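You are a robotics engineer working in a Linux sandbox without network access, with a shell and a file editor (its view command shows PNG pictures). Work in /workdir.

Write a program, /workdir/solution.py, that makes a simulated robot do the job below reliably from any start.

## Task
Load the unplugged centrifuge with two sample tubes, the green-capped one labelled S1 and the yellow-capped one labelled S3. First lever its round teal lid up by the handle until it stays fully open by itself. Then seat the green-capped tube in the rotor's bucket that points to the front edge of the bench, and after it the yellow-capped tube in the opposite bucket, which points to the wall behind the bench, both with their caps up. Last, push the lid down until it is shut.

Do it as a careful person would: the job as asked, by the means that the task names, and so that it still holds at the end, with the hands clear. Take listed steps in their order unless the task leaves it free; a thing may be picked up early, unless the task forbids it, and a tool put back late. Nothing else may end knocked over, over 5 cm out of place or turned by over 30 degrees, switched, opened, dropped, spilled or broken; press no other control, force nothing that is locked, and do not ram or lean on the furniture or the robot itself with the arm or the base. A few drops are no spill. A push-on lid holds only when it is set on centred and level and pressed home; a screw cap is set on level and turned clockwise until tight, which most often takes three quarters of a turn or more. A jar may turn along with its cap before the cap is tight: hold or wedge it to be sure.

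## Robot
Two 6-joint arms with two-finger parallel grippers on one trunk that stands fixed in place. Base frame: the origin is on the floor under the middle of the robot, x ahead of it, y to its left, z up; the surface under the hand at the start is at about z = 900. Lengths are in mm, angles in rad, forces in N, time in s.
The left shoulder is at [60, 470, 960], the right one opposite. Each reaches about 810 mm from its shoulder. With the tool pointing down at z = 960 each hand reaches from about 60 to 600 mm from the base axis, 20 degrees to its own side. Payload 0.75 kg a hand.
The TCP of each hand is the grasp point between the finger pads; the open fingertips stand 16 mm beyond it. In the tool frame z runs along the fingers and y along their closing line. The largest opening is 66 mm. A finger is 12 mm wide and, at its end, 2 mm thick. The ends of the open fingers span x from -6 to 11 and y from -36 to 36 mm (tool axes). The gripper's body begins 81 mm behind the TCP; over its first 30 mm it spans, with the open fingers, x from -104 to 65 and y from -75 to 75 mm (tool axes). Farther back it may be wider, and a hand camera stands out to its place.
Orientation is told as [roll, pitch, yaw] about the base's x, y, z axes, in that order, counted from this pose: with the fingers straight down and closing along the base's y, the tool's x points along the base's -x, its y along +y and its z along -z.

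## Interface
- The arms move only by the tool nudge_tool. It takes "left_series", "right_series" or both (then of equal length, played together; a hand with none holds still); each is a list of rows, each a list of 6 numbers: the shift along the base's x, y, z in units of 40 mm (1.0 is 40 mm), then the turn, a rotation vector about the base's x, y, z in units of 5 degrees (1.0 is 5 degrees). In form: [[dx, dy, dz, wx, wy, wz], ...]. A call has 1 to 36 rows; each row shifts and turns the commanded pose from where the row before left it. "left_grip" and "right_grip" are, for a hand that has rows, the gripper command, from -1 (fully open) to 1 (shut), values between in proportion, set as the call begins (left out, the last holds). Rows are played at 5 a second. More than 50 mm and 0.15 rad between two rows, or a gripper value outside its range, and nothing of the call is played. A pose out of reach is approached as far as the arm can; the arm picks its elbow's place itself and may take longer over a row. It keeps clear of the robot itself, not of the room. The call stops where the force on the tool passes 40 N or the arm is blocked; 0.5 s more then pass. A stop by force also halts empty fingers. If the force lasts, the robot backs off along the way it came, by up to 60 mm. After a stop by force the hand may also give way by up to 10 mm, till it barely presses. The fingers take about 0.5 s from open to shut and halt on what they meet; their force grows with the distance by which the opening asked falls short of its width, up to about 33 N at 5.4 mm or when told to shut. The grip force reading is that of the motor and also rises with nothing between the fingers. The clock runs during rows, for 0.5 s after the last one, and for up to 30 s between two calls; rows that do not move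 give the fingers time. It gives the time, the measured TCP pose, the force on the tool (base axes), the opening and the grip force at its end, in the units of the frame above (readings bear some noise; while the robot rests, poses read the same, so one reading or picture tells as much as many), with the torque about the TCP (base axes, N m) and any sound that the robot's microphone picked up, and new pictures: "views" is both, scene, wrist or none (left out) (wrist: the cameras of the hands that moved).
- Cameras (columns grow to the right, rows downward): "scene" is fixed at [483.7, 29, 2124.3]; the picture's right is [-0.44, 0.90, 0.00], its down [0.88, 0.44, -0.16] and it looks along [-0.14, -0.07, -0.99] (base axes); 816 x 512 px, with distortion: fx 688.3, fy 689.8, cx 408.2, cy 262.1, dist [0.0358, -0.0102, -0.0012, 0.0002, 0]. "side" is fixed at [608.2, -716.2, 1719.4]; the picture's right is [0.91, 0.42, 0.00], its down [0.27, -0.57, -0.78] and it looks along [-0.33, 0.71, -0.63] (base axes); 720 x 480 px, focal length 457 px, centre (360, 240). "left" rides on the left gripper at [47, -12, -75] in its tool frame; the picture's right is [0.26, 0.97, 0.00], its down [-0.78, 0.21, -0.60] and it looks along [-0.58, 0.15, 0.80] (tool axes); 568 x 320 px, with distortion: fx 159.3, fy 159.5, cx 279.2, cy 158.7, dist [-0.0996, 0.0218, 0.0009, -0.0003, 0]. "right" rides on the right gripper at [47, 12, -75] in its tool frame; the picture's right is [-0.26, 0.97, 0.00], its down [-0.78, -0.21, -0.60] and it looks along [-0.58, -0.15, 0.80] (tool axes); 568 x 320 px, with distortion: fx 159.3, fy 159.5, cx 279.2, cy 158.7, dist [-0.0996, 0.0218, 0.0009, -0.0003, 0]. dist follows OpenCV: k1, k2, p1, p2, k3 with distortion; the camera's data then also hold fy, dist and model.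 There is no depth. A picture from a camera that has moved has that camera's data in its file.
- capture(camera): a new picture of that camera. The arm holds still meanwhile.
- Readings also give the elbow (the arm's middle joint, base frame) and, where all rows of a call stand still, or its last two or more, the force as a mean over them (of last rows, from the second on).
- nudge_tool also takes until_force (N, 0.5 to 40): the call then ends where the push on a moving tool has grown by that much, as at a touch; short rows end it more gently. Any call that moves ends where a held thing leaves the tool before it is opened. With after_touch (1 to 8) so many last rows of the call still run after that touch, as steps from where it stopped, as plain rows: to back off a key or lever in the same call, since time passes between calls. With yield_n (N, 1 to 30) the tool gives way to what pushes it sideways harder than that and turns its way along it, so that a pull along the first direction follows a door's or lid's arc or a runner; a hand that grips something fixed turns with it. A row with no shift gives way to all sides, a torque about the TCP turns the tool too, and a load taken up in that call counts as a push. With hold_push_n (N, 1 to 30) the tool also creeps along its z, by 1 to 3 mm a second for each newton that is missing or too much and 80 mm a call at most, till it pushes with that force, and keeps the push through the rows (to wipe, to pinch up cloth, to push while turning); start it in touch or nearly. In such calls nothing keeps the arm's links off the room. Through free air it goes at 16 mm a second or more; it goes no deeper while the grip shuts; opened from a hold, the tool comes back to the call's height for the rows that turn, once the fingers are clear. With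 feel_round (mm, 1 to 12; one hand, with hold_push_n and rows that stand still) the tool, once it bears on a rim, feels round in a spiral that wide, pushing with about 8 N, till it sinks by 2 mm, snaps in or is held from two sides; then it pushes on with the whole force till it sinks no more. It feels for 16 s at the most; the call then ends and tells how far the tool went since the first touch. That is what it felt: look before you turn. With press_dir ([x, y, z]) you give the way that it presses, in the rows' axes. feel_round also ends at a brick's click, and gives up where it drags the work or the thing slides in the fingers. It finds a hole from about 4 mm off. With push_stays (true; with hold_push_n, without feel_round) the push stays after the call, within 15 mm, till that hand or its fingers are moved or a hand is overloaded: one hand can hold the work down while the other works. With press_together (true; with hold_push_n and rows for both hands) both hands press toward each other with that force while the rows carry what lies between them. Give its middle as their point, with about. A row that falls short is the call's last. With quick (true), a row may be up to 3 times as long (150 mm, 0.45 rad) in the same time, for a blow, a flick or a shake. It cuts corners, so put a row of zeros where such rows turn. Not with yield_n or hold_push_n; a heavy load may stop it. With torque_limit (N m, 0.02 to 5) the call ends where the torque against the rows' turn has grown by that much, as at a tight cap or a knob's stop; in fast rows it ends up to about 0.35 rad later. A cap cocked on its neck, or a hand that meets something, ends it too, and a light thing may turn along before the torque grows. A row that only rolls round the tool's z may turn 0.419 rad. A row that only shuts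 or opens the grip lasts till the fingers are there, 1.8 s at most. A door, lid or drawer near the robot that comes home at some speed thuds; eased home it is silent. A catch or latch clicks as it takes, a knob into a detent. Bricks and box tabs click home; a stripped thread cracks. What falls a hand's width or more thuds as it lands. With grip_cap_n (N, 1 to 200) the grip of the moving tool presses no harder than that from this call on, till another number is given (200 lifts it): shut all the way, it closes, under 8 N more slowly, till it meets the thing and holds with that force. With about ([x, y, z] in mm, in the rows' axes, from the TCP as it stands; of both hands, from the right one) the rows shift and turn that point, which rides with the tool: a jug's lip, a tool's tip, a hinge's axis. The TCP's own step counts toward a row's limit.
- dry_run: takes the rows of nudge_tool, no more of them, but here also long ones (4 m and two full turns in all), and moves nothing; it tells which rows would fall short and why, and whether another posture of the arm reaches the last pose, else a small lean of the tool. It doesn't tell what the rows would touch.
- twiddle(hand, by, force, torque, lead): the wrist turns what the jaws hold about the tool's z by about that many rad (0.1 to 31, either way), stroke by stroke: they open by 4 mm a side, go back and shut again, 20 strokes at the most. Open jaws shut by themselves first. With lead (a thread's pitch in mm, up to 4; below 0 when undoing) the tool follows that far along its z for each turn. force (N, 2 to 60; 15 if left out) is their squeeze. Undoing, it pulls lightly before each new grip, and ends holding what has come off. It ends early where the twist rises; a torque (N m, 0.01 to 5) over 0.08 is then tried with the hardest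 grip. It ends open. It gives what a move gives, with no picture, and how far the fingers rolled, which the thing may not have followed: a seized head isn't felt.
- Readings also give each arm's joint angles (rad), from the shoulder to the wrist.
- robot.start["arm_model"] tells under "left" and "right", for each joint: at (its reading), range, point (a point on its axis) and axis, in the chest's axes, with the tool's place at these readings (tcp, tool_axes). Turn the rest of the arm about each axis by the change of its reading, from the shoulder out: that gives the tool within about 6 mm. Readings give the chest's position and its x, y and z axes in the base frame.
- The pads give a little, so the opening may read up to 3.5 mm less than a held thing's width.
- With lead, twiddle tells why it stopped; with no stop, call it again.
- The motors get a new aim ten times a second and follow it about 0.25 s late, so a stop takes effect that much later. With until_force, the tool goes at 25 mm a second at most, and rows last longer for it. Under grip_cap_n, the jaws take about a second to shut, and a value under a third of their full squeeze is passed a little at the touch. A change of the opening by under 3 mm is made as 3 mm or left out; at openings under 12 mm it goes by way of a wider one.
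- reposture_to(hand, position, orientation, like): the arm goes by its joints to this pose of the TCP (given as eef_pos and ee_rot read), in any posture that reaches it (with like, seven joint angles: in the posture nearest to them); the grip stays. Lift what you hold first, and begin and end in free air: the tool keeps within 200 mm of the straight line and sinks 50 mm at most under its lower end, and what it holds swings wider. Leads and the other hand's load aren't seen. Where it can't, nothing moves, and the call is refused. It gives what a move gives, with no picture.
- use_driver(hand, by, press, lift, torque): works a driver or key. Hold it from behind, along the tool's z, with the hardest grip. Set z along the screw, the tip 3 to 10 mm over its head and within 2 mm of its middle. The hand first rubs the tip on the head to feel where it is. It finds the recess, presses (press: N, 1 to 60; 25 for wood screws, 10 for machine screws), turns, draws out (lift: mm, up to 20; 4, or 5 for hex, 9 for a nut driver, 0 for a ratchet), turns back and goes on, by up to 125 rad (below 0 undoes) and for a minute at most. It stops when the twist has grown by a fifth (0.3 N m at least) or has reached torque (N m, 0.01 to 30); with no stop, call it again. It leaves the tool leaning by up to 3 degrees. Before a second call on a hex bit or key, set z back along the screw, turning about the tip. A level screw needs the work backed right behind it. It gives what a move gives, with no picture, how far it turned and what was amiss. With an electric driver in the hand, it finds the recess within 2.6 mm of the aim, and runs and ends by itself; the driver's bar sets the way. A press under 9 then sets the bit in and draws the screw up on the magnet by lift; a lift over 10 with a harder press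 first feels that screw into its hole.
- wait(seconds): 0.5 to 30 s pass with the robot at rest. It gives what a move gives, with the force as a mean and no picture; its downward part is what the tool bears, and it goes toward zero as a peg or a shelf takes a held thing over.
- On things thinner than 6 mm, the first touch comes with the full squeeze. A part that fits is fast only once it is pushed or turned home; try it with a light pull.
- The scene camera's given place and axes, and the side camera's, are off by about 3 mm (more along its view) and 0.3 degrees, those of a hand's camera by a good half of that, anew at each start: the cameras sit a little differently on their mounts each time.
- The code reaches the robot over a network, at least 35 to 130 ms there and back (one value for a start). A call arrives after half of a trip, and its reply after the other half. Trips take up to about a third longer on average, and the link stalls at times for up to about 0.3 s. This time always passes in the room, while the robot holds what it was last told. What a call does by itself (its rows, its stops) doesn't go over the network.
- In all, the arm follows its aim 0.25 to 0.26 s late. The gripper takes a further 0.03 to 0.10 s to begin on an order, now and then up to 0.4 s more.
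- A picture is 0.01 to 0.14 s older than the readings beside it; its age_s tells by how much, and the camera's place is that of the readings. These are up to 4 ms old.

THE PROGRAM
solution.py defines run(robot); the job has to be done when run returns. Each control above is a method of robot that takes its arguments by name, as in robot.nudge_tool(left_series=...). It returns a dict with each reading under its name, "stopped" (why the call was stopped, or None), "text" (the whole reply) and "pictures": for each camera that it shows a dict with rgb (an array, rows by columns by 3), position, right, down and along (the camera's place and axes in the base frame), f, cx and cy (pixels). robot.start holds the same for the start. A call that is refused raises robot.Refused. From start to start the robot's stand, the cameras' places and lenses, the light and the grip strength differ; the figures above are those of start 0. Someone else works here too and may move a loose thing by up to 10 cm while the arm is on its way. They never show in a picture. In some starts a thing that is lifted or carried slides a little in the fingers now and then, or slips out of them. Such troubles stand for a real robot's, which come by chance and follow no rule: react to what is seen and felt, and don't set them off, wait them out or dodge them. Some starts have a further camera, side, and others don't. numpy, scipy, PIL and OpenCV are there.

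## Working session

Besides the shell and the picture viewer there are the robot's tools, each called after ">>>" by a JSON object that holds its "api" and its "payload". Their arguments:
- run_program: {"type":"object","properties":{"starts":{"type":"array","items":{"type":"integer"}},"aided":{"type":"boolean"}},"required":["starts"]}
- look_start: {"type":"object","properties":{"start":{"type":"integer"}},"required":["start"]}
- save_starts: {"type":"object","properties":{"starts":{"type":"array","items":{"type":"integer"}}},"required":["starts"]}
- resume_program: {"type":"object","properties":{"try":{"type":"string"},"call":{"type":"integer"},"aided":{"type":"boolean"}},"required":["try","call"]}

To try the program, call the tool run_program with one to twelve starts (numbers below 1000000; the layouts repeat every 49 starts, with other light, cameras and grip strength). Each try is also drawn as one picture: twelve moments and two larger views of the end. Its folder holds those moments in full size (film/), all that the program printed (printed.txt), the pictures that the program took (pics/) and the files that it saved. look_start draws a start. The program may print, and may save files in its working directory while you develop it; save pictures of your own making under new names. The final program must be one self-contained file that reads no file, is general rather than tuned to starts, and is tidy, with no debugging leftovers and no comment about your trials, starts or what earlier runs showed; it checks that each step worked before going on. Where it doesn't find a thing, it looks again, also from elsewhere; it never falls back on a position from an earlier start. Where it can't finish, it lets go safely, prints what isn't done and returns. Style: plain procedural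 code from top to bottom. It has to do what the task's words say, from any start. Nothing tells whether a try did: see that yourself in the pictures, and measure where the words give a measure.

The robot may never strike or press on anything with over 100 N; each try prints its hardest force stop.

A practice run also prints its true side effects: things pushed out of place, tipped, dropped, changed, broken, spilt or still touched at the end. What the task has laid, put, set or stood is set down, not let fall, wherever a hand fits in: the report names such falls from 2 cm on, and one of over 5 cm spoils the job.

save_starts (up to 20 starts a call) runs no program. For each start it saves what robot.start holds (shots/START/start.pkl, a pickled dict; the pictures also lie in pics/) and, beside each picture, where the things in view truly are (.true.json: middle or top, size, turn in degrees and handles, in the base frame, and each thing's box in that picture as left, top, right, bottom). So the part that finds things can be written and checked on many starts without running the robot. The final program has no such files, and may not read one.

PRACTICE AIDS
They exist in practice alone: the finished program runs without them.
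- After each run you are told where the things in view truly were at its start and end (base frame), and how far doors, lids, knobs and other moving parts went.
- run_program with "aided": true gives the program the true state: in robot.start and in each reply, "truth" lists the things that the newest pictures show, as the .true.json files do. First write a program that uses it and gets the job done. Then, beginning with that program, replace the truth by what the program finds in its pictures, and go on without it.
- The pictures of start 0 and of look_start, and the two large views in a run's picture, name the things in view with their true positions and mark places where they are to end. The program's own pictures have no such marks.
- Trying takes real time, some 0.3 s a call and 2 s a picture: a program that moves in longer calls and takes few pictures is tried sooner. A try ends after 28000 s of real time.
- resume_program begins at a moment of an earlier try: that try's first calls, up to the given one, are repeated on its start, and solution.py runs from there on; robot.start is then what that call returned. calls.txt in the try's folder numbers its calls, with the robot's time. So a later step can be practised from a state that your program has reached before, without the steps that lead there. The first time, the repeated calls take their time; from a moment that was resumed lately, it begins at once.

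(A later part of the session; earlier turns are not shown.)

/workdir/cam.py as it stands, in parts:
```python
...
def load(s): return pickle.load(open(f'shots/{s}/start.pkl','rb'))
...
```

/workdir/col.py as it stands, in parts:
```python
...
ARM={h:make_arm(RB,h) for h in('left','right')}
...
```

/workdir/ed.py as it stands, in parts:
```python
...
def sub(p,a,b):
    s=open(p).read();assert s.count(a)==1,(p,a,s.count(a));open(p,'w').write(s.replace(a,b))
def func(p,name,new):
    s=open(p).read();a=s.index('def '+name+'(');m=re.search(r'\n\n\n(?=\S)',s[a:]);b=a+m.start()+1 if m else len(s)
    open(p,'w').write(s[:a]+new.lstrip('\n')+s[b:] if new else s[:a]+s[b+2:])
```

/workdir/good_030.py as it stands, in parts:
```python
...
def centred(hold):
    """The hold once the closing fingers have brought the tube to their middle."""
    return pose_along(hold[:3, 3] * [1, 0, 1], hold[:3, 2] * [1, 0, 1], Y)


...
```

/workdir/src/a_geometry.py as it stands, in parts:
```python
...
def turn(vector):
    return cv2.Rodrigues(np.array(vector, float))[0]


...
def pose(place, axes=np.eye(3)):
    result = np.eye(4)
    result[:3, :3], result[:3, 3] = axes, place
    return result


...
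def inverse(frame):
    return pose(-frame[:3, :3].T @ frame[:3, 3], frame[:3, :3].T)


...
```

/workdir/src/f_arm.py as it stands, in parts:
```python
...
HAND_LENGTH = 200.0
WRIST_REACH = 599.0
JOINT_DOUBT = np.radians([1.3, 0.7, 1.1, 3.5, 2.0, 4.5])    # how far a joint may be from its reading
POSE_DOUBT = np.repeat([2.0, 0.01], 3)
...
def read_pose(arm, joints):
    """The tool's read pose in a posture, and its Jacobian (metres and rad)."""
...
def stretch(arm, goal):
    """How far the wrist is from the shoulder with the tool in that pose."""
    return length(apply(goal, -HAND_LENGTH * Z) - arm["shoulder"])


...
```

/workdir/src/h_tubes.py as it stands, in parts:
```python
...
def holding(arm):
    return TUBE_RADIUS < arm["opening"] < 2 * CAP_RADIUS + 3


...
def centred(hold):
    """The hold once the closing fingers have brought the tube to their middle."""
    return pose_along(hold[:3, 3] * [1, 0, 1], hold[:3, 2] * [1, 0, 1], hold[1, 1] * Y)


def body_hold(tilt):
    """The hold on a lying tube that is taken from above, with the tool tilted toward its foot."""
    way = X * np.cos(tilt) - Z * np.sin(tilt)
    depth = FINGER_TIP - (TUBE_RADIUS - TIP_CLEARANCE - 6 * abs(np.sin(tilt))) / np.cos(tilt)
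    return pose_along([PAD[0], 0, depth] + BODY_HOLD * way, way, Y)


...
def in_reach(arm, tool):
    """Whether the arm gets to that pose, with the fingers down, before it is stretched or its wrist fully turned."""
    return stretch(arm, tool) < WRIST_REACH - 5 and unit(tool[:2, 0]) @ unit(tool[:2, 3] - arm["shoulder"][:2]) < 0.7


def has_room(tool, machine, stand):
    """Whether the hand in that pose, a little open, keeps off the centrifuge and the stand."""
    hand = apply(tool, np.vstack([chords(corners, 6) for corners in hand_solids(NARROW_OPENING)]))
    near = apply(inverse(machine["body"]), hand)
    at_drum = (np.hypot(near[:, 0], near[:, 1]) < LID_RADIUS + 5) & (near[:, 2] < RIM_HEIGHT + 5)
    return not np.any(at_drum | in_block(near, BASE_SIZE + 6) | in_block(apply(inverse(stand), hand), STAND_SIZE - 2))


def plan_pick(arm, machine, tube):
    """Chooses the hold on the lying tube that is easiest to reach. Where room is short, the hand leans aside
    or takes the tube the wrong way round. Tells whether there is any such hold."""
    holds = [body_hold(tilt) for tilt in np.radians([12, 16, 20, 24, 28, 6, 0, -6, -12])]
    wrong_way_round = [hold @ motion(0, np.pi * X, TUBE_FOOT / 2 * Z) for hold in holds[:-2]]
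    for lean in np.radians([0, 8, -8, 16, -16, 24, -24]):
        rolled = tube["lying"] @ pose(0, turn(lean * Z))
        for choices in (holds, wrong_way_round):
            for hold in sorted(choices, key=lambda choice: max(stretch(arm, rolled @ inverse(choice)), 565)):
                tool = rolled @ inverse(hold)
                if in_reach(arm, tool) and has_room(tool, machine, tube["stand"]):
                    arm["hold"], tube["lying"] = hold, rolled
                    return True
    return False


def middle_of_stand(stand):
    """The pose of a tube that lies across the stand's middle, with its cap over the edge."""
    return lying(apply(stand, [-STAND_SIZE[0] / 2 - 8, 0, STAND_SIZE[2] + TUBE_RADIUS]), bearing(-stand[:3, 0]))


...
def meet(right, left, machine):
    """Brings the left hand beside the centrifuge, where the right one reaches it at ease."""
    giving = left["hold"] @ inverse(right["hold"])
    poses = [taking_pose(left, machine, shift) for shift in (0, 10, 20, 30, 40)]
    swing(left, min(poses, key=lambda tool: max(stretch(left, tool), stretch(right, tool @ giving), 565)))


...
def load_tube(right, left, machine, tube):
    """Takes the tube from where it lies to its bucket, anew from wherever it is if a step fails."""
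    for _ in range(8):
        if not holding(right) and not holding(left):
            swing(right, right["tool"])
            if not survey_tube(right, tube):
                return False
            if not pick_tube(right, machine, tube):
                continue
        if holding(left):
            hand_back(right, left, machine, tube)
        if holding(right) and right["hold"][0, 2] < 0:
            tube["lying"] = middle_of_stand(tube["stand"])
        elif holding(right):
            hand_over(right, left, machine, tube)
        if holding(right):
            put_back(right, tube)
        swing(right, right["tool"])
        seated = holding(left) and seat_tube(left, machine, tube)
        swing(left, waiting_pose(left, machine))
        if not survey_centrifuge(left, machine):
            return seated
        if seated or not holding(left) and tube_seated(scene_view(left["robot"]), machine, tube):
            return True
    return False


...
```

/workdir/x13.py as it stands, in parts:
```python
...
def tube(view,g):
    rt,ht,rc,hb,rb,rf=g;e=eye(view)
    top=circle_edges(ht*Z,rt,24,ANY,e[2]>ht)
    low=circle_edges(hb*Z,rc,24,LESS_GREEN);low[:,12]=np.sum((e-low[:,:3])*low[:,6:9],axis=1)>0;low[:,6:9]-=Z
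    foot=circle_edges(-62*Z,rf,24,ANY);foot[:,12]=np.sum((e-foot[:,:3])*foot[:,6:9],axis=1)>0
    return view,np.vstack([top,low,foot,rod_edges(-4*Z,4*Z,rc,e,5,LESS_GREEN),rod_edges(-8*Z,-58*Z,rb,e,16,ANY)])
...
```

```bash
cd /workdir && cat src/b_vision.py; cat build.py; cat dev/chaos.py; cat x46.py; cat x47.py
```

```text
# ---------------------------------------------------------------- cameras

def make_view(picture):
    """A picture with its lens, its pose and an empty mask of hidden pixels."""
    axes = np.column_stack([picture["right"], picture["down"], picture["along"]])
    rgb = np.asarray(picture["rgb"], np.float32)
    return {"rgb": rgb,
            "pose": pose(picture["position"], Rotation.from_matrix(axes).as_matrix()),
            "focal": np.array([picture["f"], picture.get("fy", picture["f"])]),
            "centre": np.array([picture["cx"], picture["cy"]]),
            "dist": np.array(picture.get("dist", np.zeros(5)), float),
            "hidden": np.zeros(rgb.shape[:2], np.uint8)}


def scene_view(robot):
    return make_view(robot.capture(camera="scene")["pictures"]["scene"])


def moved_view(view, change):
    return dict(view, pose=change @ view["pose"])


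def seen_from(frame, view):
    """The view in the coordinates of a thing that has that pose."""
    return moved_view(view, inverse(frame))


def eye(view):
    return view["pose"][:3, 3]


def project(view, points):
    """Pixels of the points, and which of them lie in front of the lens."""
    local = apply(inverse(view["pose"]), np.atleast_2d(points))
    off_axis = np.hypot(local[:, 0], local[:, 1])
    depth = np.maximum(local[:, 2], np.maximum(off_axis / 2.6, 1e-3))
    x, y = local[:, 0] / depth, local[:, 1] / depth
    k1, k2, p1, p2, k3 = view["dist"]
    r2 = x * x + y * y
    gain = 1 + r2 * (k1 + r2 * (k2 + r2 * k3))
    bent = np.column_stack([x * gain + 2 * p1 * x * y + p2 * (r2 + 2 * x * x),
                            y * gain + p1 * (r2 + 2 * y * y) + 2 * p2 * x * y])
    return bent * view["focal"] + view["centre"], local[:, 2] >= depth


def rays(view, pixels):
    bent = (np.asarray(pixels, float).reshape(-1, 1, 2) - view["centre"]) / view["focal"]
    flat = cv2.undistortPointsIter(bent, np.eye(3), view["dist"], None, None, (3, 40, 1e-8)).reshape(-1, 2)
    return unit(np.column_stack([flat, np.ones(len(flat))])) @ view["pose"][:3, :3].T


def at_height(view, pixels, height):
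    ways = rays(view, pixels)
    return eye(view) + ways * ((height - eye(view)[2]) / np.minimum(ways[:, 2], -1e-3))[:, None]


def sample(image, pixels, mode=cv2.INTER_LINEAR):
    """The image at a two-dimensional array of pixels."""
    return cv2.remap(image, pixels.astype(np.float32), None, mode, borderMode=cv2.BORDER_REPLICATE)


def in_sight(view, pixels):
    """Which of a two-dimensional array of pixels are in the picture and not hidden."""
    rows, columns = view["hidden"].shape
    inside = (pixels.min(axis=-1) > 2) & (pixels[..., 0] < columns - 3) & (pixels[..., 1] < rows - 3)
    return inside & (sample(view["hidden"], pixels, cv2.INTER_NEAREST) == 0)


def hiding(view, solids, margin=3):
    """The view with the pixels hidden that convex solids (arrays of corners) cover."""
    hidden = view["hidden"].copy()
    for corners in solids:
        pixels, ahead = project(view, chords(corners, 4))
        if ahead.sum() > 2:
            hull = cv2.convexHull(np.round(pixels[ahead]).astype(np.int32))
            cv2.fillConvexPoly(hidden, hull, 1)
            cv2.polylines(hidden, [hull], True, 1, 2 * margin + 1)
    return dict(view, hidden=hidden)


# ---------------------------------------------------------------- fitting outlines to pictures
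# An outline is an array with a row for each edge point: its place, its tangent, the way to the edge's outer
# side, the colour step from inner to outer side (ANY where it is not known) and its weight (0 where unseen).

EDGE_NOISE = 0.7
ANY = np.zeros(3)
LIGHTER = unit([1, 1, 1])
REDDER = unit([1, -0.35, -0.65])
LESS = {"green": unit([0.8, -1, 0.2]), "yellow": unit([-0.45, -0.55, 1])}


def edge_points(places, tangent, outward, step, weight=1.0):
    edges = np.empty((len(places), 13))
    edges[:, :3], edges[:, 3:6], edges[:, 6:9], edges[:, 9:12], edges[:, 12] = places, tangent, outward, step, weight
    return edges


def circle_edges(centre, radius, count, step, weight=1.0):
    """A circle about an axis along z."""
    angles = (np.arange(count) + 0.5) * 2 * np.pi / count
    outward = np.column_stack([np.cos(angles), np.sin(angles), np.zeros(count)])
    return edge_points(centre + radius * outward, np.cross(Z, outward), outward, step, weight)


def rod_edges(start, end, radius, viewer, count, step, weight=1.0):
    """The two sides of a cylinder as they are seen from viewer."""
    start, end = np.asarray(start, float), np.asarray(end, float)
    axis = unit(end - start)
    toward = viewer - start - axis * ((viewer - start) @ axis)
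    near = min(radius / max(length(toward), 1e-6), 1.0)
    sides = [near * unit(toward) + sign * np.sqrt(1 - near ** 2) * np.cross(axis, unit(toward)) for sign in (1, -1)]
    return np.vstack([edge_points(np.linspace(start, end, count) + radius * side, axis, side, step,
                                  weight * (near < 0.9)) for side in sides])


def lathe_edges(profile, viewer, count, step):
    """The outline, seen from viewer, of a convex solid turned about z. Its profile lists (radius, height) upward."""
    corners = np.vstack([[0, profile[0][1]], profile, [0, profile[-1][1]]])
    normals = unit(np.diff(corners, axis=0))[:, ::-1] * [1, -1]
    rings = []
    for (radius, height), below, above in zip(profile, normals, normals[1:]):
        ring = circle_edges(height * Z, radius, count, step)
        faces = [ring[:, 6:9] * normal[0] + Z * normal[1] for normal in (below, above)]
        seen = [np.sum((viewer - ring[:, :3]) * face, axis=1) > 0 for face in faces]
        ring[:, 6:9], ring[:, 12] = faces[0] + faces[1], seen[0] != seen[1]
        rings.append(ring)
    return np.vstack(rings)


def traced(view, edges):
    """Pixels, outward normals and weights of an outline in a view."""
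    pixels, ahead = project(view, edges[:, :3])
    along = unit(project(view, edges[:, :3] + 0.05 * edges[:, 3:6])[0] - pixels)
    normals = np.column_stack([along[:, 1], -along[:, 0]])
    outward = project(view, edges[:, :3] + 0.05 * edges[:, 6:9])[0] - pixels
    normals[np.sum(normals * outward, axis=1) < 0] *= -1
    return pixels, normals, edges[:, 12] * ahead


def contrast(image, pixels, normals, steps, reach):
    """The relative colour step across each edge point (first axis) at several pixels (second axis)."""
    outer = sample(image, pixels + reach * normals[:, None])
    inner = sample(image, pixels - reach * normals[:, None])
    change = (outer - inner) / (0.5 * (outer + inner) + 40)
    expected = np.einsum("nmc,nc->nm", change, steps)
    return np.where(steps.any(axis=1)[:, None], expected, np.linalg.norm(change, axis=-1))


def linearised(outlines, values, spread):
    """For each view: itself, the traced outline, its colour steps and its pixels' change per spread."""
    base = outlines(values)
    varied = [outlines(values + 0.01 * spread * axis) for axis in np.eye(len(values))]
    result = []
    for index, (view, edges) in enumerate(base):
        pixels, normals, weights = traced(view, edges)
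        slopes = np.stack([project(v[index][0], v[index][1][:, :3])[0] - pixels for v in varied], axis=-1) / 0.01
        keep = weights > 0
        if keep.any():
            result.append((view, pixels[keep], normals[keep], weights[keep], edges[keep, 9:12], slopes[keep]))
    return result


def search_outlines(outlines, spread, values, first_blur, rng):
    """A coarse random search round the values for those at which the outlines lie on edges."""
    size, middle = len(spread), values / spread
    trials = middle + rng.normal(size=(2500, size)) * rng.uniform(0.3, 1.3, (2500, 1))
    for blur in np.geomspace(first_blur, 0.8, 5):
        score = -0.5 * np.sum(trials ** 2, axis=1)
        for view, pixels, normals, weights, steps, slopes in linearised(outlines, middle * spread, spread):
            tried = pixels[:, None] + np.swapaxes(slopes @ (trials - middle).T, 1, 2)
            found = contrast(cv2.GaussianBlur(view["rgb"], (0, 0), blur), tried, normals, steps, blur + 0.3)
            score += 0.5 * weights @ np.where(in_sight(view, tried), found / (np.abs(found) + 0.12), 0.2)
        best = trials[np.argsort(-score)[:30]]
        middle = best[0]
        jitter = rng.multivariate_normal(np.zeros(size), np.atleast_2d(np.cov(best.T)) + 1e-4 * np.eye(size), 1200)
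        trials = np.vstack([best, best[rng.integers(30, size=1200)] + jitter * rng.uniform(0.1, 0.7, (1200, 1))])
    return middle * spread


def nearest_edges(view, pixels, normals, steps, reach):
    """For each point, the offset along its normal to the best edge, and how clear that edge is (0 to 1)."""
    offsets = np.arange(-reach - 0.5, reach + 0.75, 0.5)
    tried = pixels[:, None] + offsets[:, None] * normals[:, None]
    colours = sample(view["rgb"], tried + 0.8 * normals[:, None], cv2.INTER_CUBIC)
    behind = sample(view["rgb"], tried - 0.8 * normals[:, None], cv2.INTER_CUBIC)
    change = (colours - behind) / (colours.mean(axis=1, keepdims=True) + 40)
    found = np.where(steps.any(axis=1)[:, None], np.einsum("nmc,nc->nm", change, steps),
                     np.linalg.norm(change, axis=-1))
    before, here, after = found[:, :-2], found[:, 1:-1], found[:, 2:]
    peaks = (here >= before) & (here > after) & (here > 0.03) & in_sight(view, tried)[:, 1:-1]
    clearness = peaks * here ** 2 / (here ** 2 + 0.08 ** 2)
    liking = clearness * np.abs(here) ** 0.3 * np.exp(-0.5 * (offsets[1:-1] / reach) ** 2)
    pick = np.arange(len(pixels)), np.argmax(liking, axis=1)
    bend = np.minimum(before[pick] - 2 * here[pick] + after[pick], -1e-6)
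    fraction = np.clip(0.5 * (before[pick] - after[pick]) / bend, -0.5, 0.5)
    return offsets[1:-1][pick[1]] + 0.5 * fraction, clearness[pick]


def refine_outlines(outlines, spread, values):
    """Robust least squares on the edges near the outlines, with the spread as a prior about zero."""
    size = len(spread)
    for reach, scale in ((3, 1.5), (2.5, 1.0), (2, 0.7), (1.5, 0.5), (1.5, 0.5)):
        slopes, offsets, weights, expected = [np.zeros((0, size))], [[]], [[]], 0.0
        for view, pixels, normals, weight, steps, slope in linearised(outlines, values, spread):
            offset, clearness = nearest_edges(view, pixels, normals, steps, reach)
            weight = weight * in_sight(view, pixels[None])[0]
            expected += weight.sum()
            slopes.append(np.einsum("nc,ncd->nd", normals, slope))
            offsets.append(offset)
            weights.append(weight * clearness)
        slopes, offsets, weights = np.vstack(slopes), np.concatenate(offsets), np.concatenate(weights)
        step = np.zeros(size)
        for _ in range(4):
            trust = weights / (1 + ((offsets - slopes @ step) / (2 * scale)) ** 2) ** 2
            information = (slopes.T * trust) @ slopes / EDGE_NOISE ** 2 + np.eye(size)
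            step = np.linalg.solve(information, (slopes.T * trust) @ offsets / EDGE_NOISE ** 2 - values / spread)
        values = values + step * spread
    return {"values": values, "support": trust.sum(), "share": trust.sum() / max(expected, 1.0),
            "score": trust.sum() - 0.25 * expected - np.sum((values / spread) ** 2)}


def fit_outlines(outlines, spread, searches=2):
    """The values for which outlines(values), a list of (view, outline), best matches the pictures."""
    spread = np.asarray(spread, float)
    rng = np.random.default_rng(1)
    best = refine_outlines(outlines, spread, np.zeros(len(spread)))
    for search in range(searches):
        guess = search_outlines(outlines, spread, best["values"] * (search % 3 == 2), 2.0 + 1.5 * (search % 2), rng)
        best = max(best, refine_outlines(outlines, spread, guess), key=lambda fit: fit["score"])
    return best


def match(view, edges):
    """How much of an outline has a clear edge close by."""
    pixels, normals, weights = traced(view, edges)
    offsets, clearness = nearest_edges(view, pixels, normals, edges[:, 9:12], 2.5)
    return weights @ (clearness / (1 + (offsets / 2) ** 2))
import sys,glob,pickle
s=''.join(open(f).read()+'\n' for f in sorted(glob.glob('/workdir/src/*.py'))).rstrip('\n')+'\n'
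if len(sys.argv)>1:
    s+=open('/workdir/dev/harness.py').read()+'AM0='+repr(pickle.load(open('/workdir/shots/0/start.pkl','rb'))['arm_model'])+'\n'
    for a in sys.argv[1:]: s+=('STATE='+repr(open(a,'rb').read())+'\n') if a.endswith('.pkl') else open(f'/workdir/dev/{a}.py').read()
else: s=''.join(l for l in s.splitlines(True) if not l.lstrip().startswith('DBG'))
open('/workdir/solution.py','w').write(s); compile(s,'s','exec')
# forced slips and moves, to exercise the recovery
CH={}
_play=play
def play(arm,aims,**o):
    if not o and CH.get('hand')==arm['hand'] and holding(arm) and arm.get('hold') is not None:
        if CH['rows']<len(aims):
            _play(arm,aims[:CH['rows']+1]);CH['hand']=None;show(arm,None,'CHAOS drop')
            grip(arm,24);grip(arm,0,TUBE_GRIP);return 'slipped'
        CH['rows']-=len(aims)
    return _play(arm,aims,**o)
_survey=survey_tube
def survey_tube(arm,tube,*a):
    r=_survey(arm,tube,*a)
    if r:
        print('CHAOS survey',tube['lying'][:3,3],round(np.degrees(bearing(tube['lying'][:3,2]))))
        for k in CH.pop('move',[]): tube[k]=pose(CH['by'])@tube[k]
    return r
_load=load_tube
def load_tube(right,left,machine,tube):
    rng=np.random.default_rng(int(abs(right['robot'].start['pictures']['scene']['position'][0])*1000)+tube['side'])
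    u=rng.uniform();CH.clear()
    if u<0.7 or 1: CH.update(hand="right",rows=int(rng.integers(2,26)) if u<0.7 else int(rng.integers(14,28)))
    else: CH.update(move=['lying']+['stand']*int(u<0.85),by=heading(rng.uniform(0,6.28))*rng.uniform(20,100))
    print('CHAOS',CH);return _load(right,left,machine,tube)
from col import *
import collections
A=ARM['right'];rng=np.random.default_rng(1)
for k,C in LAY.items():
    M={'body':pose(C+900*Z)};S=pose(C+[0,-310,900]);cnt=collections.Counter();t=time.time();cl=[]
    for y in(60,-60):
        T={'stand':S,'lying':lying(apply(S,[-47,y,38]),np.pi)};print(k,plan_pick(A,M,T),round(np.degrees(np.arcsin(-A['hold'][2,2]))),round(A['hold'][0,2],1),T['lying'][2,0].round(2),end='; ')
    while sum(cnt.values())<120:
        mid=C+[rng.uniform(-140,100),rng.uniform(-225,-140),908];a=rng.uniform(0,6.28);ly=lying(mid+28*heading(a),a);P=apply(ly,np.vstack(tube_solids()))
        if in_block(apply(inverse(S),P),STAND_SIZE).any() or in_block(apply(inverse(M['body']),P),BASE_SIZE).any(): continue
        T={'stand':S,'lying':ly};ok=plan_pick(A,M,T)
        cnt['%d%s'%(round(np.degrees(np.arccos(min(1,T['lying'][2,0])))),'f'*int(A['hold'][0,2]<0)) if ok else 'none']+=1
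        if ok: cl.append(dist(cKDTree(BODY+C),armpts('right',posture_for(A,T['lying']@inverse(A['hold'])),16)))
    print(sorted(cnt.items()),round((time.time()-t)/120,2),sorted(cl)[:12])
from col import *
import collections
A=ARM['right'];rng=np.random.default_rng(1)
for k,C in LAY.items():
    M={'body':pose(C+900*Z)};S=pose(C+[0,-310,900]);cnt=collections.Counter();Q=[];res=[];cl=[];tree=cKDTree(np.vstack([BODY,surf(box((-53,-395,900),(40,-340,947)),8)])+C)
    def ik(g):
        q=posture_for(A,g);res.append(length(difference(read_pose(A,q)[0],g)[:3]));return q
    for y in(60,-60):
        T={'stand':S,'lying':lying(apply(S,[-47,y,38]),np.pi)};plan_pick(A,M,T);print(k,ik(T['lying']@inverse(A['hold'])@pose([-15,0,-90])).round(2),round(res.pop()),end='; ')
    while sum(cnt.values())<80:
        mid=C+[rng.uniform(-140,100),rng.uniform(-225,-140),908];a=rng.uniform(0,6.28);ly=lying(mid+28*heading(a),a);P=apply(ly,np.vstack(tube_solids()))
        if in_block(apply(inverse(S),P),STAND_SIZE).any() or in_block(apply(inverse(M['body']),P),BASE_SIZE).any(): continue
        T={'stand':S,'lying':ly};ok=plan_pick(A,M,T);r='none'
        if ok:
            try:
                ab=inverse(A['hold'])@pose([-15,0,-90]);G=T['lying']@inverse(A['hold'])
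                qs=[A['home'],ik(middle_of_stand(S)@ab),ik(T['lying']@ab),ik(G),ik(backed(raised(G,30),100)),A['home']];r='ok'
                if A['hold'][0,2]<0: Q.append(ik(middle_of_stand(S)@inverse(A['hold'])));r='flip' if res[-1]<1 else 'flipfar'
                Q+=qs;cl.append(min(dist(tree,armpts('right',q,40)) for a,b in zip(qs,qs[1:]) for q in np.linspace(a,b,8)))
            except RuntimeError: r='err%d'%(A['hold'][0,2]<0)
        cnt[r]+=1
    print('\n',sorted(cnt.items()),np.min(Q,0).round(1),np.max(Q,0).round(1),np.sort(res)[-3:].round(),sorted(cl)[:8])
```

```bash
cd /workdir && cat > e60.py <<'EOF'
from ed import *
H='src/h_tubes.py';F='src/f_arm.py'
func(H,'plan_pick','''def plan_pick(arm, machine, tube):
    """Chooses the hold on the lying tube that is easiest to reach, leaning aside where room is short.
    Tells whether there is any."""
    holds = [body_hold(tilt) for tilt in np.radians([12, 16, 20, 24, 28, 6, 0, -6, -12])]
    for lean in np.radians([0, 8, -8, 16, -16, 24, -24]):
        rolled = tube["lying"] @ pose(0, turn(lean * Z))
        for hold in sorted(holds, key=lambda choice: max(stretch(arm, rolled @ inverse(choice)), EASY_REACH)):
            tool = rolled @ inverse(hold)
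            if in_reach(arm, tool) and has_room(tool, machine, tube["stand"]):
                arm["hold"], tube["lying"] = hold, rolled
                return True
    return False
''')
sub(H,'hold[:3, 2] * [1, 0, 1], hold[1, 1] * Y)','hold[:3, 2] * [1, 0, 1], Y)')
sub(H,'''        if holding(right) and right["hold"][0, 2] < 0:
            tube["lying"] = middle_of_stand(tube["stand"])
        elif holding(right):
''','''        if holding(right):
''')
sub(H,'stretch(right, tool @ giving), 565)','stretch(right, tool @ giving), EASY_REACH)')
sub(F,'WRIST_REACH = 599.0\n','WRIST_REACH, EASY_REACH = 591.0, 565.0    # from the shoulder\n')
EOF
python e60.py; cat ed.py; cat > x48.py <<'EOF'
from col import *
A=ARM['right'];print(A['range'].round(2).tolist())
for e in (0.2,0.3,0.4,0.5,0.6,0.7,0.8): print(e,round(stretch(A,read_pose(A,np.array([0,0.5,e,0,1,0]))[0]),1),end='; ')
EOF
python build.py full; python x48.py; cat dev/harness.py | head -60; grep -l dry_run runs/*/calls.txt | head -3
```

```text
import re
def sub(p,a,b):
    s=open(p).read();assert s.count(a)==1,(p,a,s.count(a));open(p,'w').write(s.replace(a,b))
def func(p,name,new):
    s=open(p).read();a=s.index('def '+name+'(');m=re.search(r'\n\n\n(?=\S)',s[a:]);b=a+m.start()+1 if m else len(s)
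    open(p,'w').write(s[:a]+new.lstrip('\n')+s[b:] if new else s[:a]+s[b+2:])
[[-3.05, 3.05], [-1.82, 1.22], [0.03, 3.11], [-3.05, 3.05], [-1.83, 2.2], [-3.05, 3.05]]
0.2 605.6; 0.3 604.8; 0.4 602.5; 0.5 598.7; 0.6 593.4; 0.7 586.6; 0.8 578.3; 
# ======== development harness
import pickle, time, traceback
np.set_printoptions(precision=1,suppress=True,linewidth=200)
VERB=True;LOG=[];DEV={'truth':{}, 'n':0}
class Spy:
    def __init__(s,r):
        s.r=r;s.start=dict(r.start)
        if 'arm_model' not in s.start: s.start['arm_model']=AM0
        s.note('start',{},s.start)
    def note(s,name,kw,rep):
        for t in rep.get('truth',[]) or []: DEV['truth'].setdefault(t['name'],[])
        if rep.get('truth'):
            for n in set(t['name'] for t in rep['truth']): DEV['truth'][n]=[t for t in rep['truth'] if t['name']==n]
        DEV['last']=rep
        if 'left_eef_pos' in rep: DEV['read']=rep
        LOG.append((DEV['n'],name,kw,{k:v for k,v in rep.items() if k!='pictures'}))
        snd=[l for l in rep['text'].split('\n') if 'sound' in l or 'hear' in l or 'microph' in l]
        if rep.get('stopped') or snd: print('  [%d] t=%s'%(DEV['n'],rep.get('time')),rep.get('stopped') or '',snd or '')
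    def __getattr__(s,name):
        f=getattr(s.r,name)
        if name=='Refused' or not callable(f): return f
        def g(**kw):
            rep=f(**kw);DEV['n']+=1;s.note(name,kw,rep);return rep
        return g
def truth(n): return DEV['truth'].get(n,[])
def show(arm,goal=None,tag=''):
    d=difference(goal,arm['pose']) if goal is not None else np.zeros(6)
    print('[%d]'%DEV['n'],tag,arm['hand'][0],'t',DEV['read']['time'],arm['pose'][:3,3],*(('err',d[:3],np.degrees(d[3:])) if goal is not None else ()),'F',np.round(DEV['read'][arm['hand']+'_wrist_force']),'gap',arm['opening'],'q',np.round(arm['joints'],2).tolist())
DBG=show
def checkpoint(name,**kw):
    st={k:({a:b for a,b in v.items() if a not in('robot','other')} if isinstance(v,dict) else v) for k,v in kw.items()}
    pickle.dump(st,open('state_%s.pkl'%name,'wb'));print('CHECKPOINT',name,DEV['n'])
def restored(robot):
    st=pickle.loads(STATE)
    for v in st.values():
        if isinstance(v,dict) and 'hand' in v: v['robot']=robot
    st['L']['other'],st['R']['other']=st['R'],st['L']
    return st
_believe=believe
def believe(arm,tool):
    d=difference(arm['pose'],tool);_believe(arm,tool)
    if VERB: print('    believe',arm['hand'][0],d[:3],np.degrees(d[3:]),'offsets',np.degrees(arm['offsets']),arm['error'][:3])
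if 'run' in globals(): main=run
def run(robot):
    t=time.time()
    try: main(Spy(robot))
    except Exception: print(traceback.format_exc())
    pickle.dump(LOG,open('log.pkl','wb'))
    print('real',round(time.time()-t),'calls',DEV['n'])
    print('\n'*3000)
_fit=fit_outlines
def fit_outlines(outlines,spread,searches=2):
    f=_fit(outlines,spread,searches)
    if searches and DEV['n']:
        ims={}
        for view,edges in outlines(f['values']):
            k=id(view['rgb']);s=2
            if k not in ims:
                im=view['rgb'][:,:,::-1].copy();im[view['hidden']>0]=im[view['hidden']>0]*0.85+(25,0,0)
runs/004_start2/calls.txt
```

```bash
cd /workdir && grep -n -i -A6 "dry" runs/004_start2/printed.txt | head -30 | cut -c1-400; python - <<'EOF'
import pickle
try:
    L=pickle.load(open('runs/004_start2/log.pkl','rb'))
    for e in L:
        if e[1]=='dry_run': print(e[3]);break
except Exception as e: print(e)
EOF
cat jl.py; python - <<'EOF'
import pickle,numpy as np
L=pickle.load(open('runs/032_start1/log.pkl','rb'))
t=0
for n,name,kw,rep in L:
    if name=='nudge_tool':
        h='left' if 'left_series' in kw else 'right';rows=len(kw[h+'_series']);d=rep['time']-t
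        if d<0.2*rows+0.45 and not rep['stopped']: print(n,h,rows,round(d,2),np.round(rep[h+'_joint angles'],2),rep[h+'_eef_pos'],list(rep.keys())[-6:])
    t=rep.get('time',t)
EOF
```

```text
import pickle,sys,numpy as np
np.set_printoptions(precision=2,suppress=True,linewidth=200)
L=pickle.load(open(f'runs/{sys.argv[1]}/log.pkl','rb'))
for n,name,kw,r in L[int(sys.argv[2]):int(sys.argv[3])+1]:
    if name!='nudge_tool': continue
    h='left' if 'left_series' in kw else 'right'
    print(n,h[0],len(kw[h+'_series']),r['time'],np.round(r[h+'_eef_pos']).astype(int),np.array(r[h+'_joint angles'])[[0,1,3,4,5,6]],np.round(r[h+'_wrist_force']).astype(int),r[h+'_finger_gap'],(r['stopped'] or '')[:18])
64 right 27 1.8 [0.4  0.9  0.   0.26 0.15 2.13 0.46] [526.1, -245.8, 1022.6] ['right_joint angles', 'right_elbow', 'right hand out of reach, approached as far as the arm can', "right joints allow a turn about the tool's z of", 'chest position', 'chest axes']
67 right 36 1.2 [-0.09  0.07  0.    1.55  0.48  1.32  3.05] [488.7, -419.8, 1069.3] ['right_joint angles', 'right_elbow', 'right hand out of reach, approached as far as the arm can', "right joints allow a turn about the tool's z of", 'chest position', 'chest axes']
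71 right 29 3.2 [-0.11  0.18  0.    1.31  0.35  1.68  3.05] [470.2, -447.7, 1080.9] ['right_joint angles', 'right_elbow', 'right hand out of reach, approached as far as the arm can', "right joints allow a turn about the tool's z of", 'chest position', 'chest axes']
73 right 36 2.2 [-0.11  0.18  0.    1.31  0.35  1.68  3.05] [471.2, -447.9, 1080.8] ['right_joint angles', 'right_elbow', 'right hand out of reach, approached as far as the arm can', "right joints allow a turn about the tool's z of", 'chest position', 'chest axes']
```

```bash
cd /workdir && python - <<'EOF'
import pickle,numpy as np,glob,collections
L=pickle.load(open('runs/032_start1/log.pkl','rb'))
print(L[64][3]['text'][-900:])
K=collections.Counter();ex={}
for f in glob.glob('runs/*/log.pkl'):
    try: L=pickle.load(open(f,'rb'))
    except Exception: continue
    for n,name,kw,rep in L:
        for k in rep:
            if not k.startswith(('left_','right_','chest')): K[k]+=1;ex.setdefault(k,[]).append((f[5:-8],n,str(rep[k])[:120]))
for k in K:
    if k not in('text','time','stopped','truth','arm_model'): print(k,K[k],sorted(set(e[0] for e in ex[k]))[-12:],ex[k][-1])
EOF
```

```text
time: 130.2
left_eef_pos: [440.7, 75.8, 1177.5]
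left_ee_rot: [0.97, -0.784, -1.963]
left_wrist_force: [7.8, -6.9, 1.7]
left_wrist_torque: [0.08, 0.17, -0.06]
left_finger_gap: 50.0
left_grip_force: 0.0
left_joint angles: [0.784, 0.019, 0.0, 1.557, 0.133, 0.41, -0.838]
left_elbow: [105.9, 424.2, 1259.0]
right_eef_pos: [526.1, -245.8, 1022.6]
right_ee_rot: [0.061, 0.194, 0.014]
right_wrist_force: [-9.8, -4.6, -2.0]
right_wrist_torque: [0.07, -0.5, -0.13]
right_finger_gap: 65.9
right_grip_force: 0.0
right_joint angles: [0.398, 0.902, 0.0, 0.26, 0.154, 2.131, 0.461]
right_elbow: [311.2, -364.0, 1099.0]
right hand out of reach, approached as far as the arm can: row 1 (row 1: the arm is stretched; short by 11.0 mm and 0.035 rad)
right joints allow a turn about the tool's z of: [2.443, -3.491]
chest position: [0.1, 0.0, 960.0]
chest axes: [[1.0, 0.0, 0.0], [0.0, 1.0, 0.0], [0.0, 0.0, 1.0]]Traceback (most recent call last):
  File "<stdin>", line 8, in <module>
ValueError: not enough values to unpack (expected 4, got 3)
```

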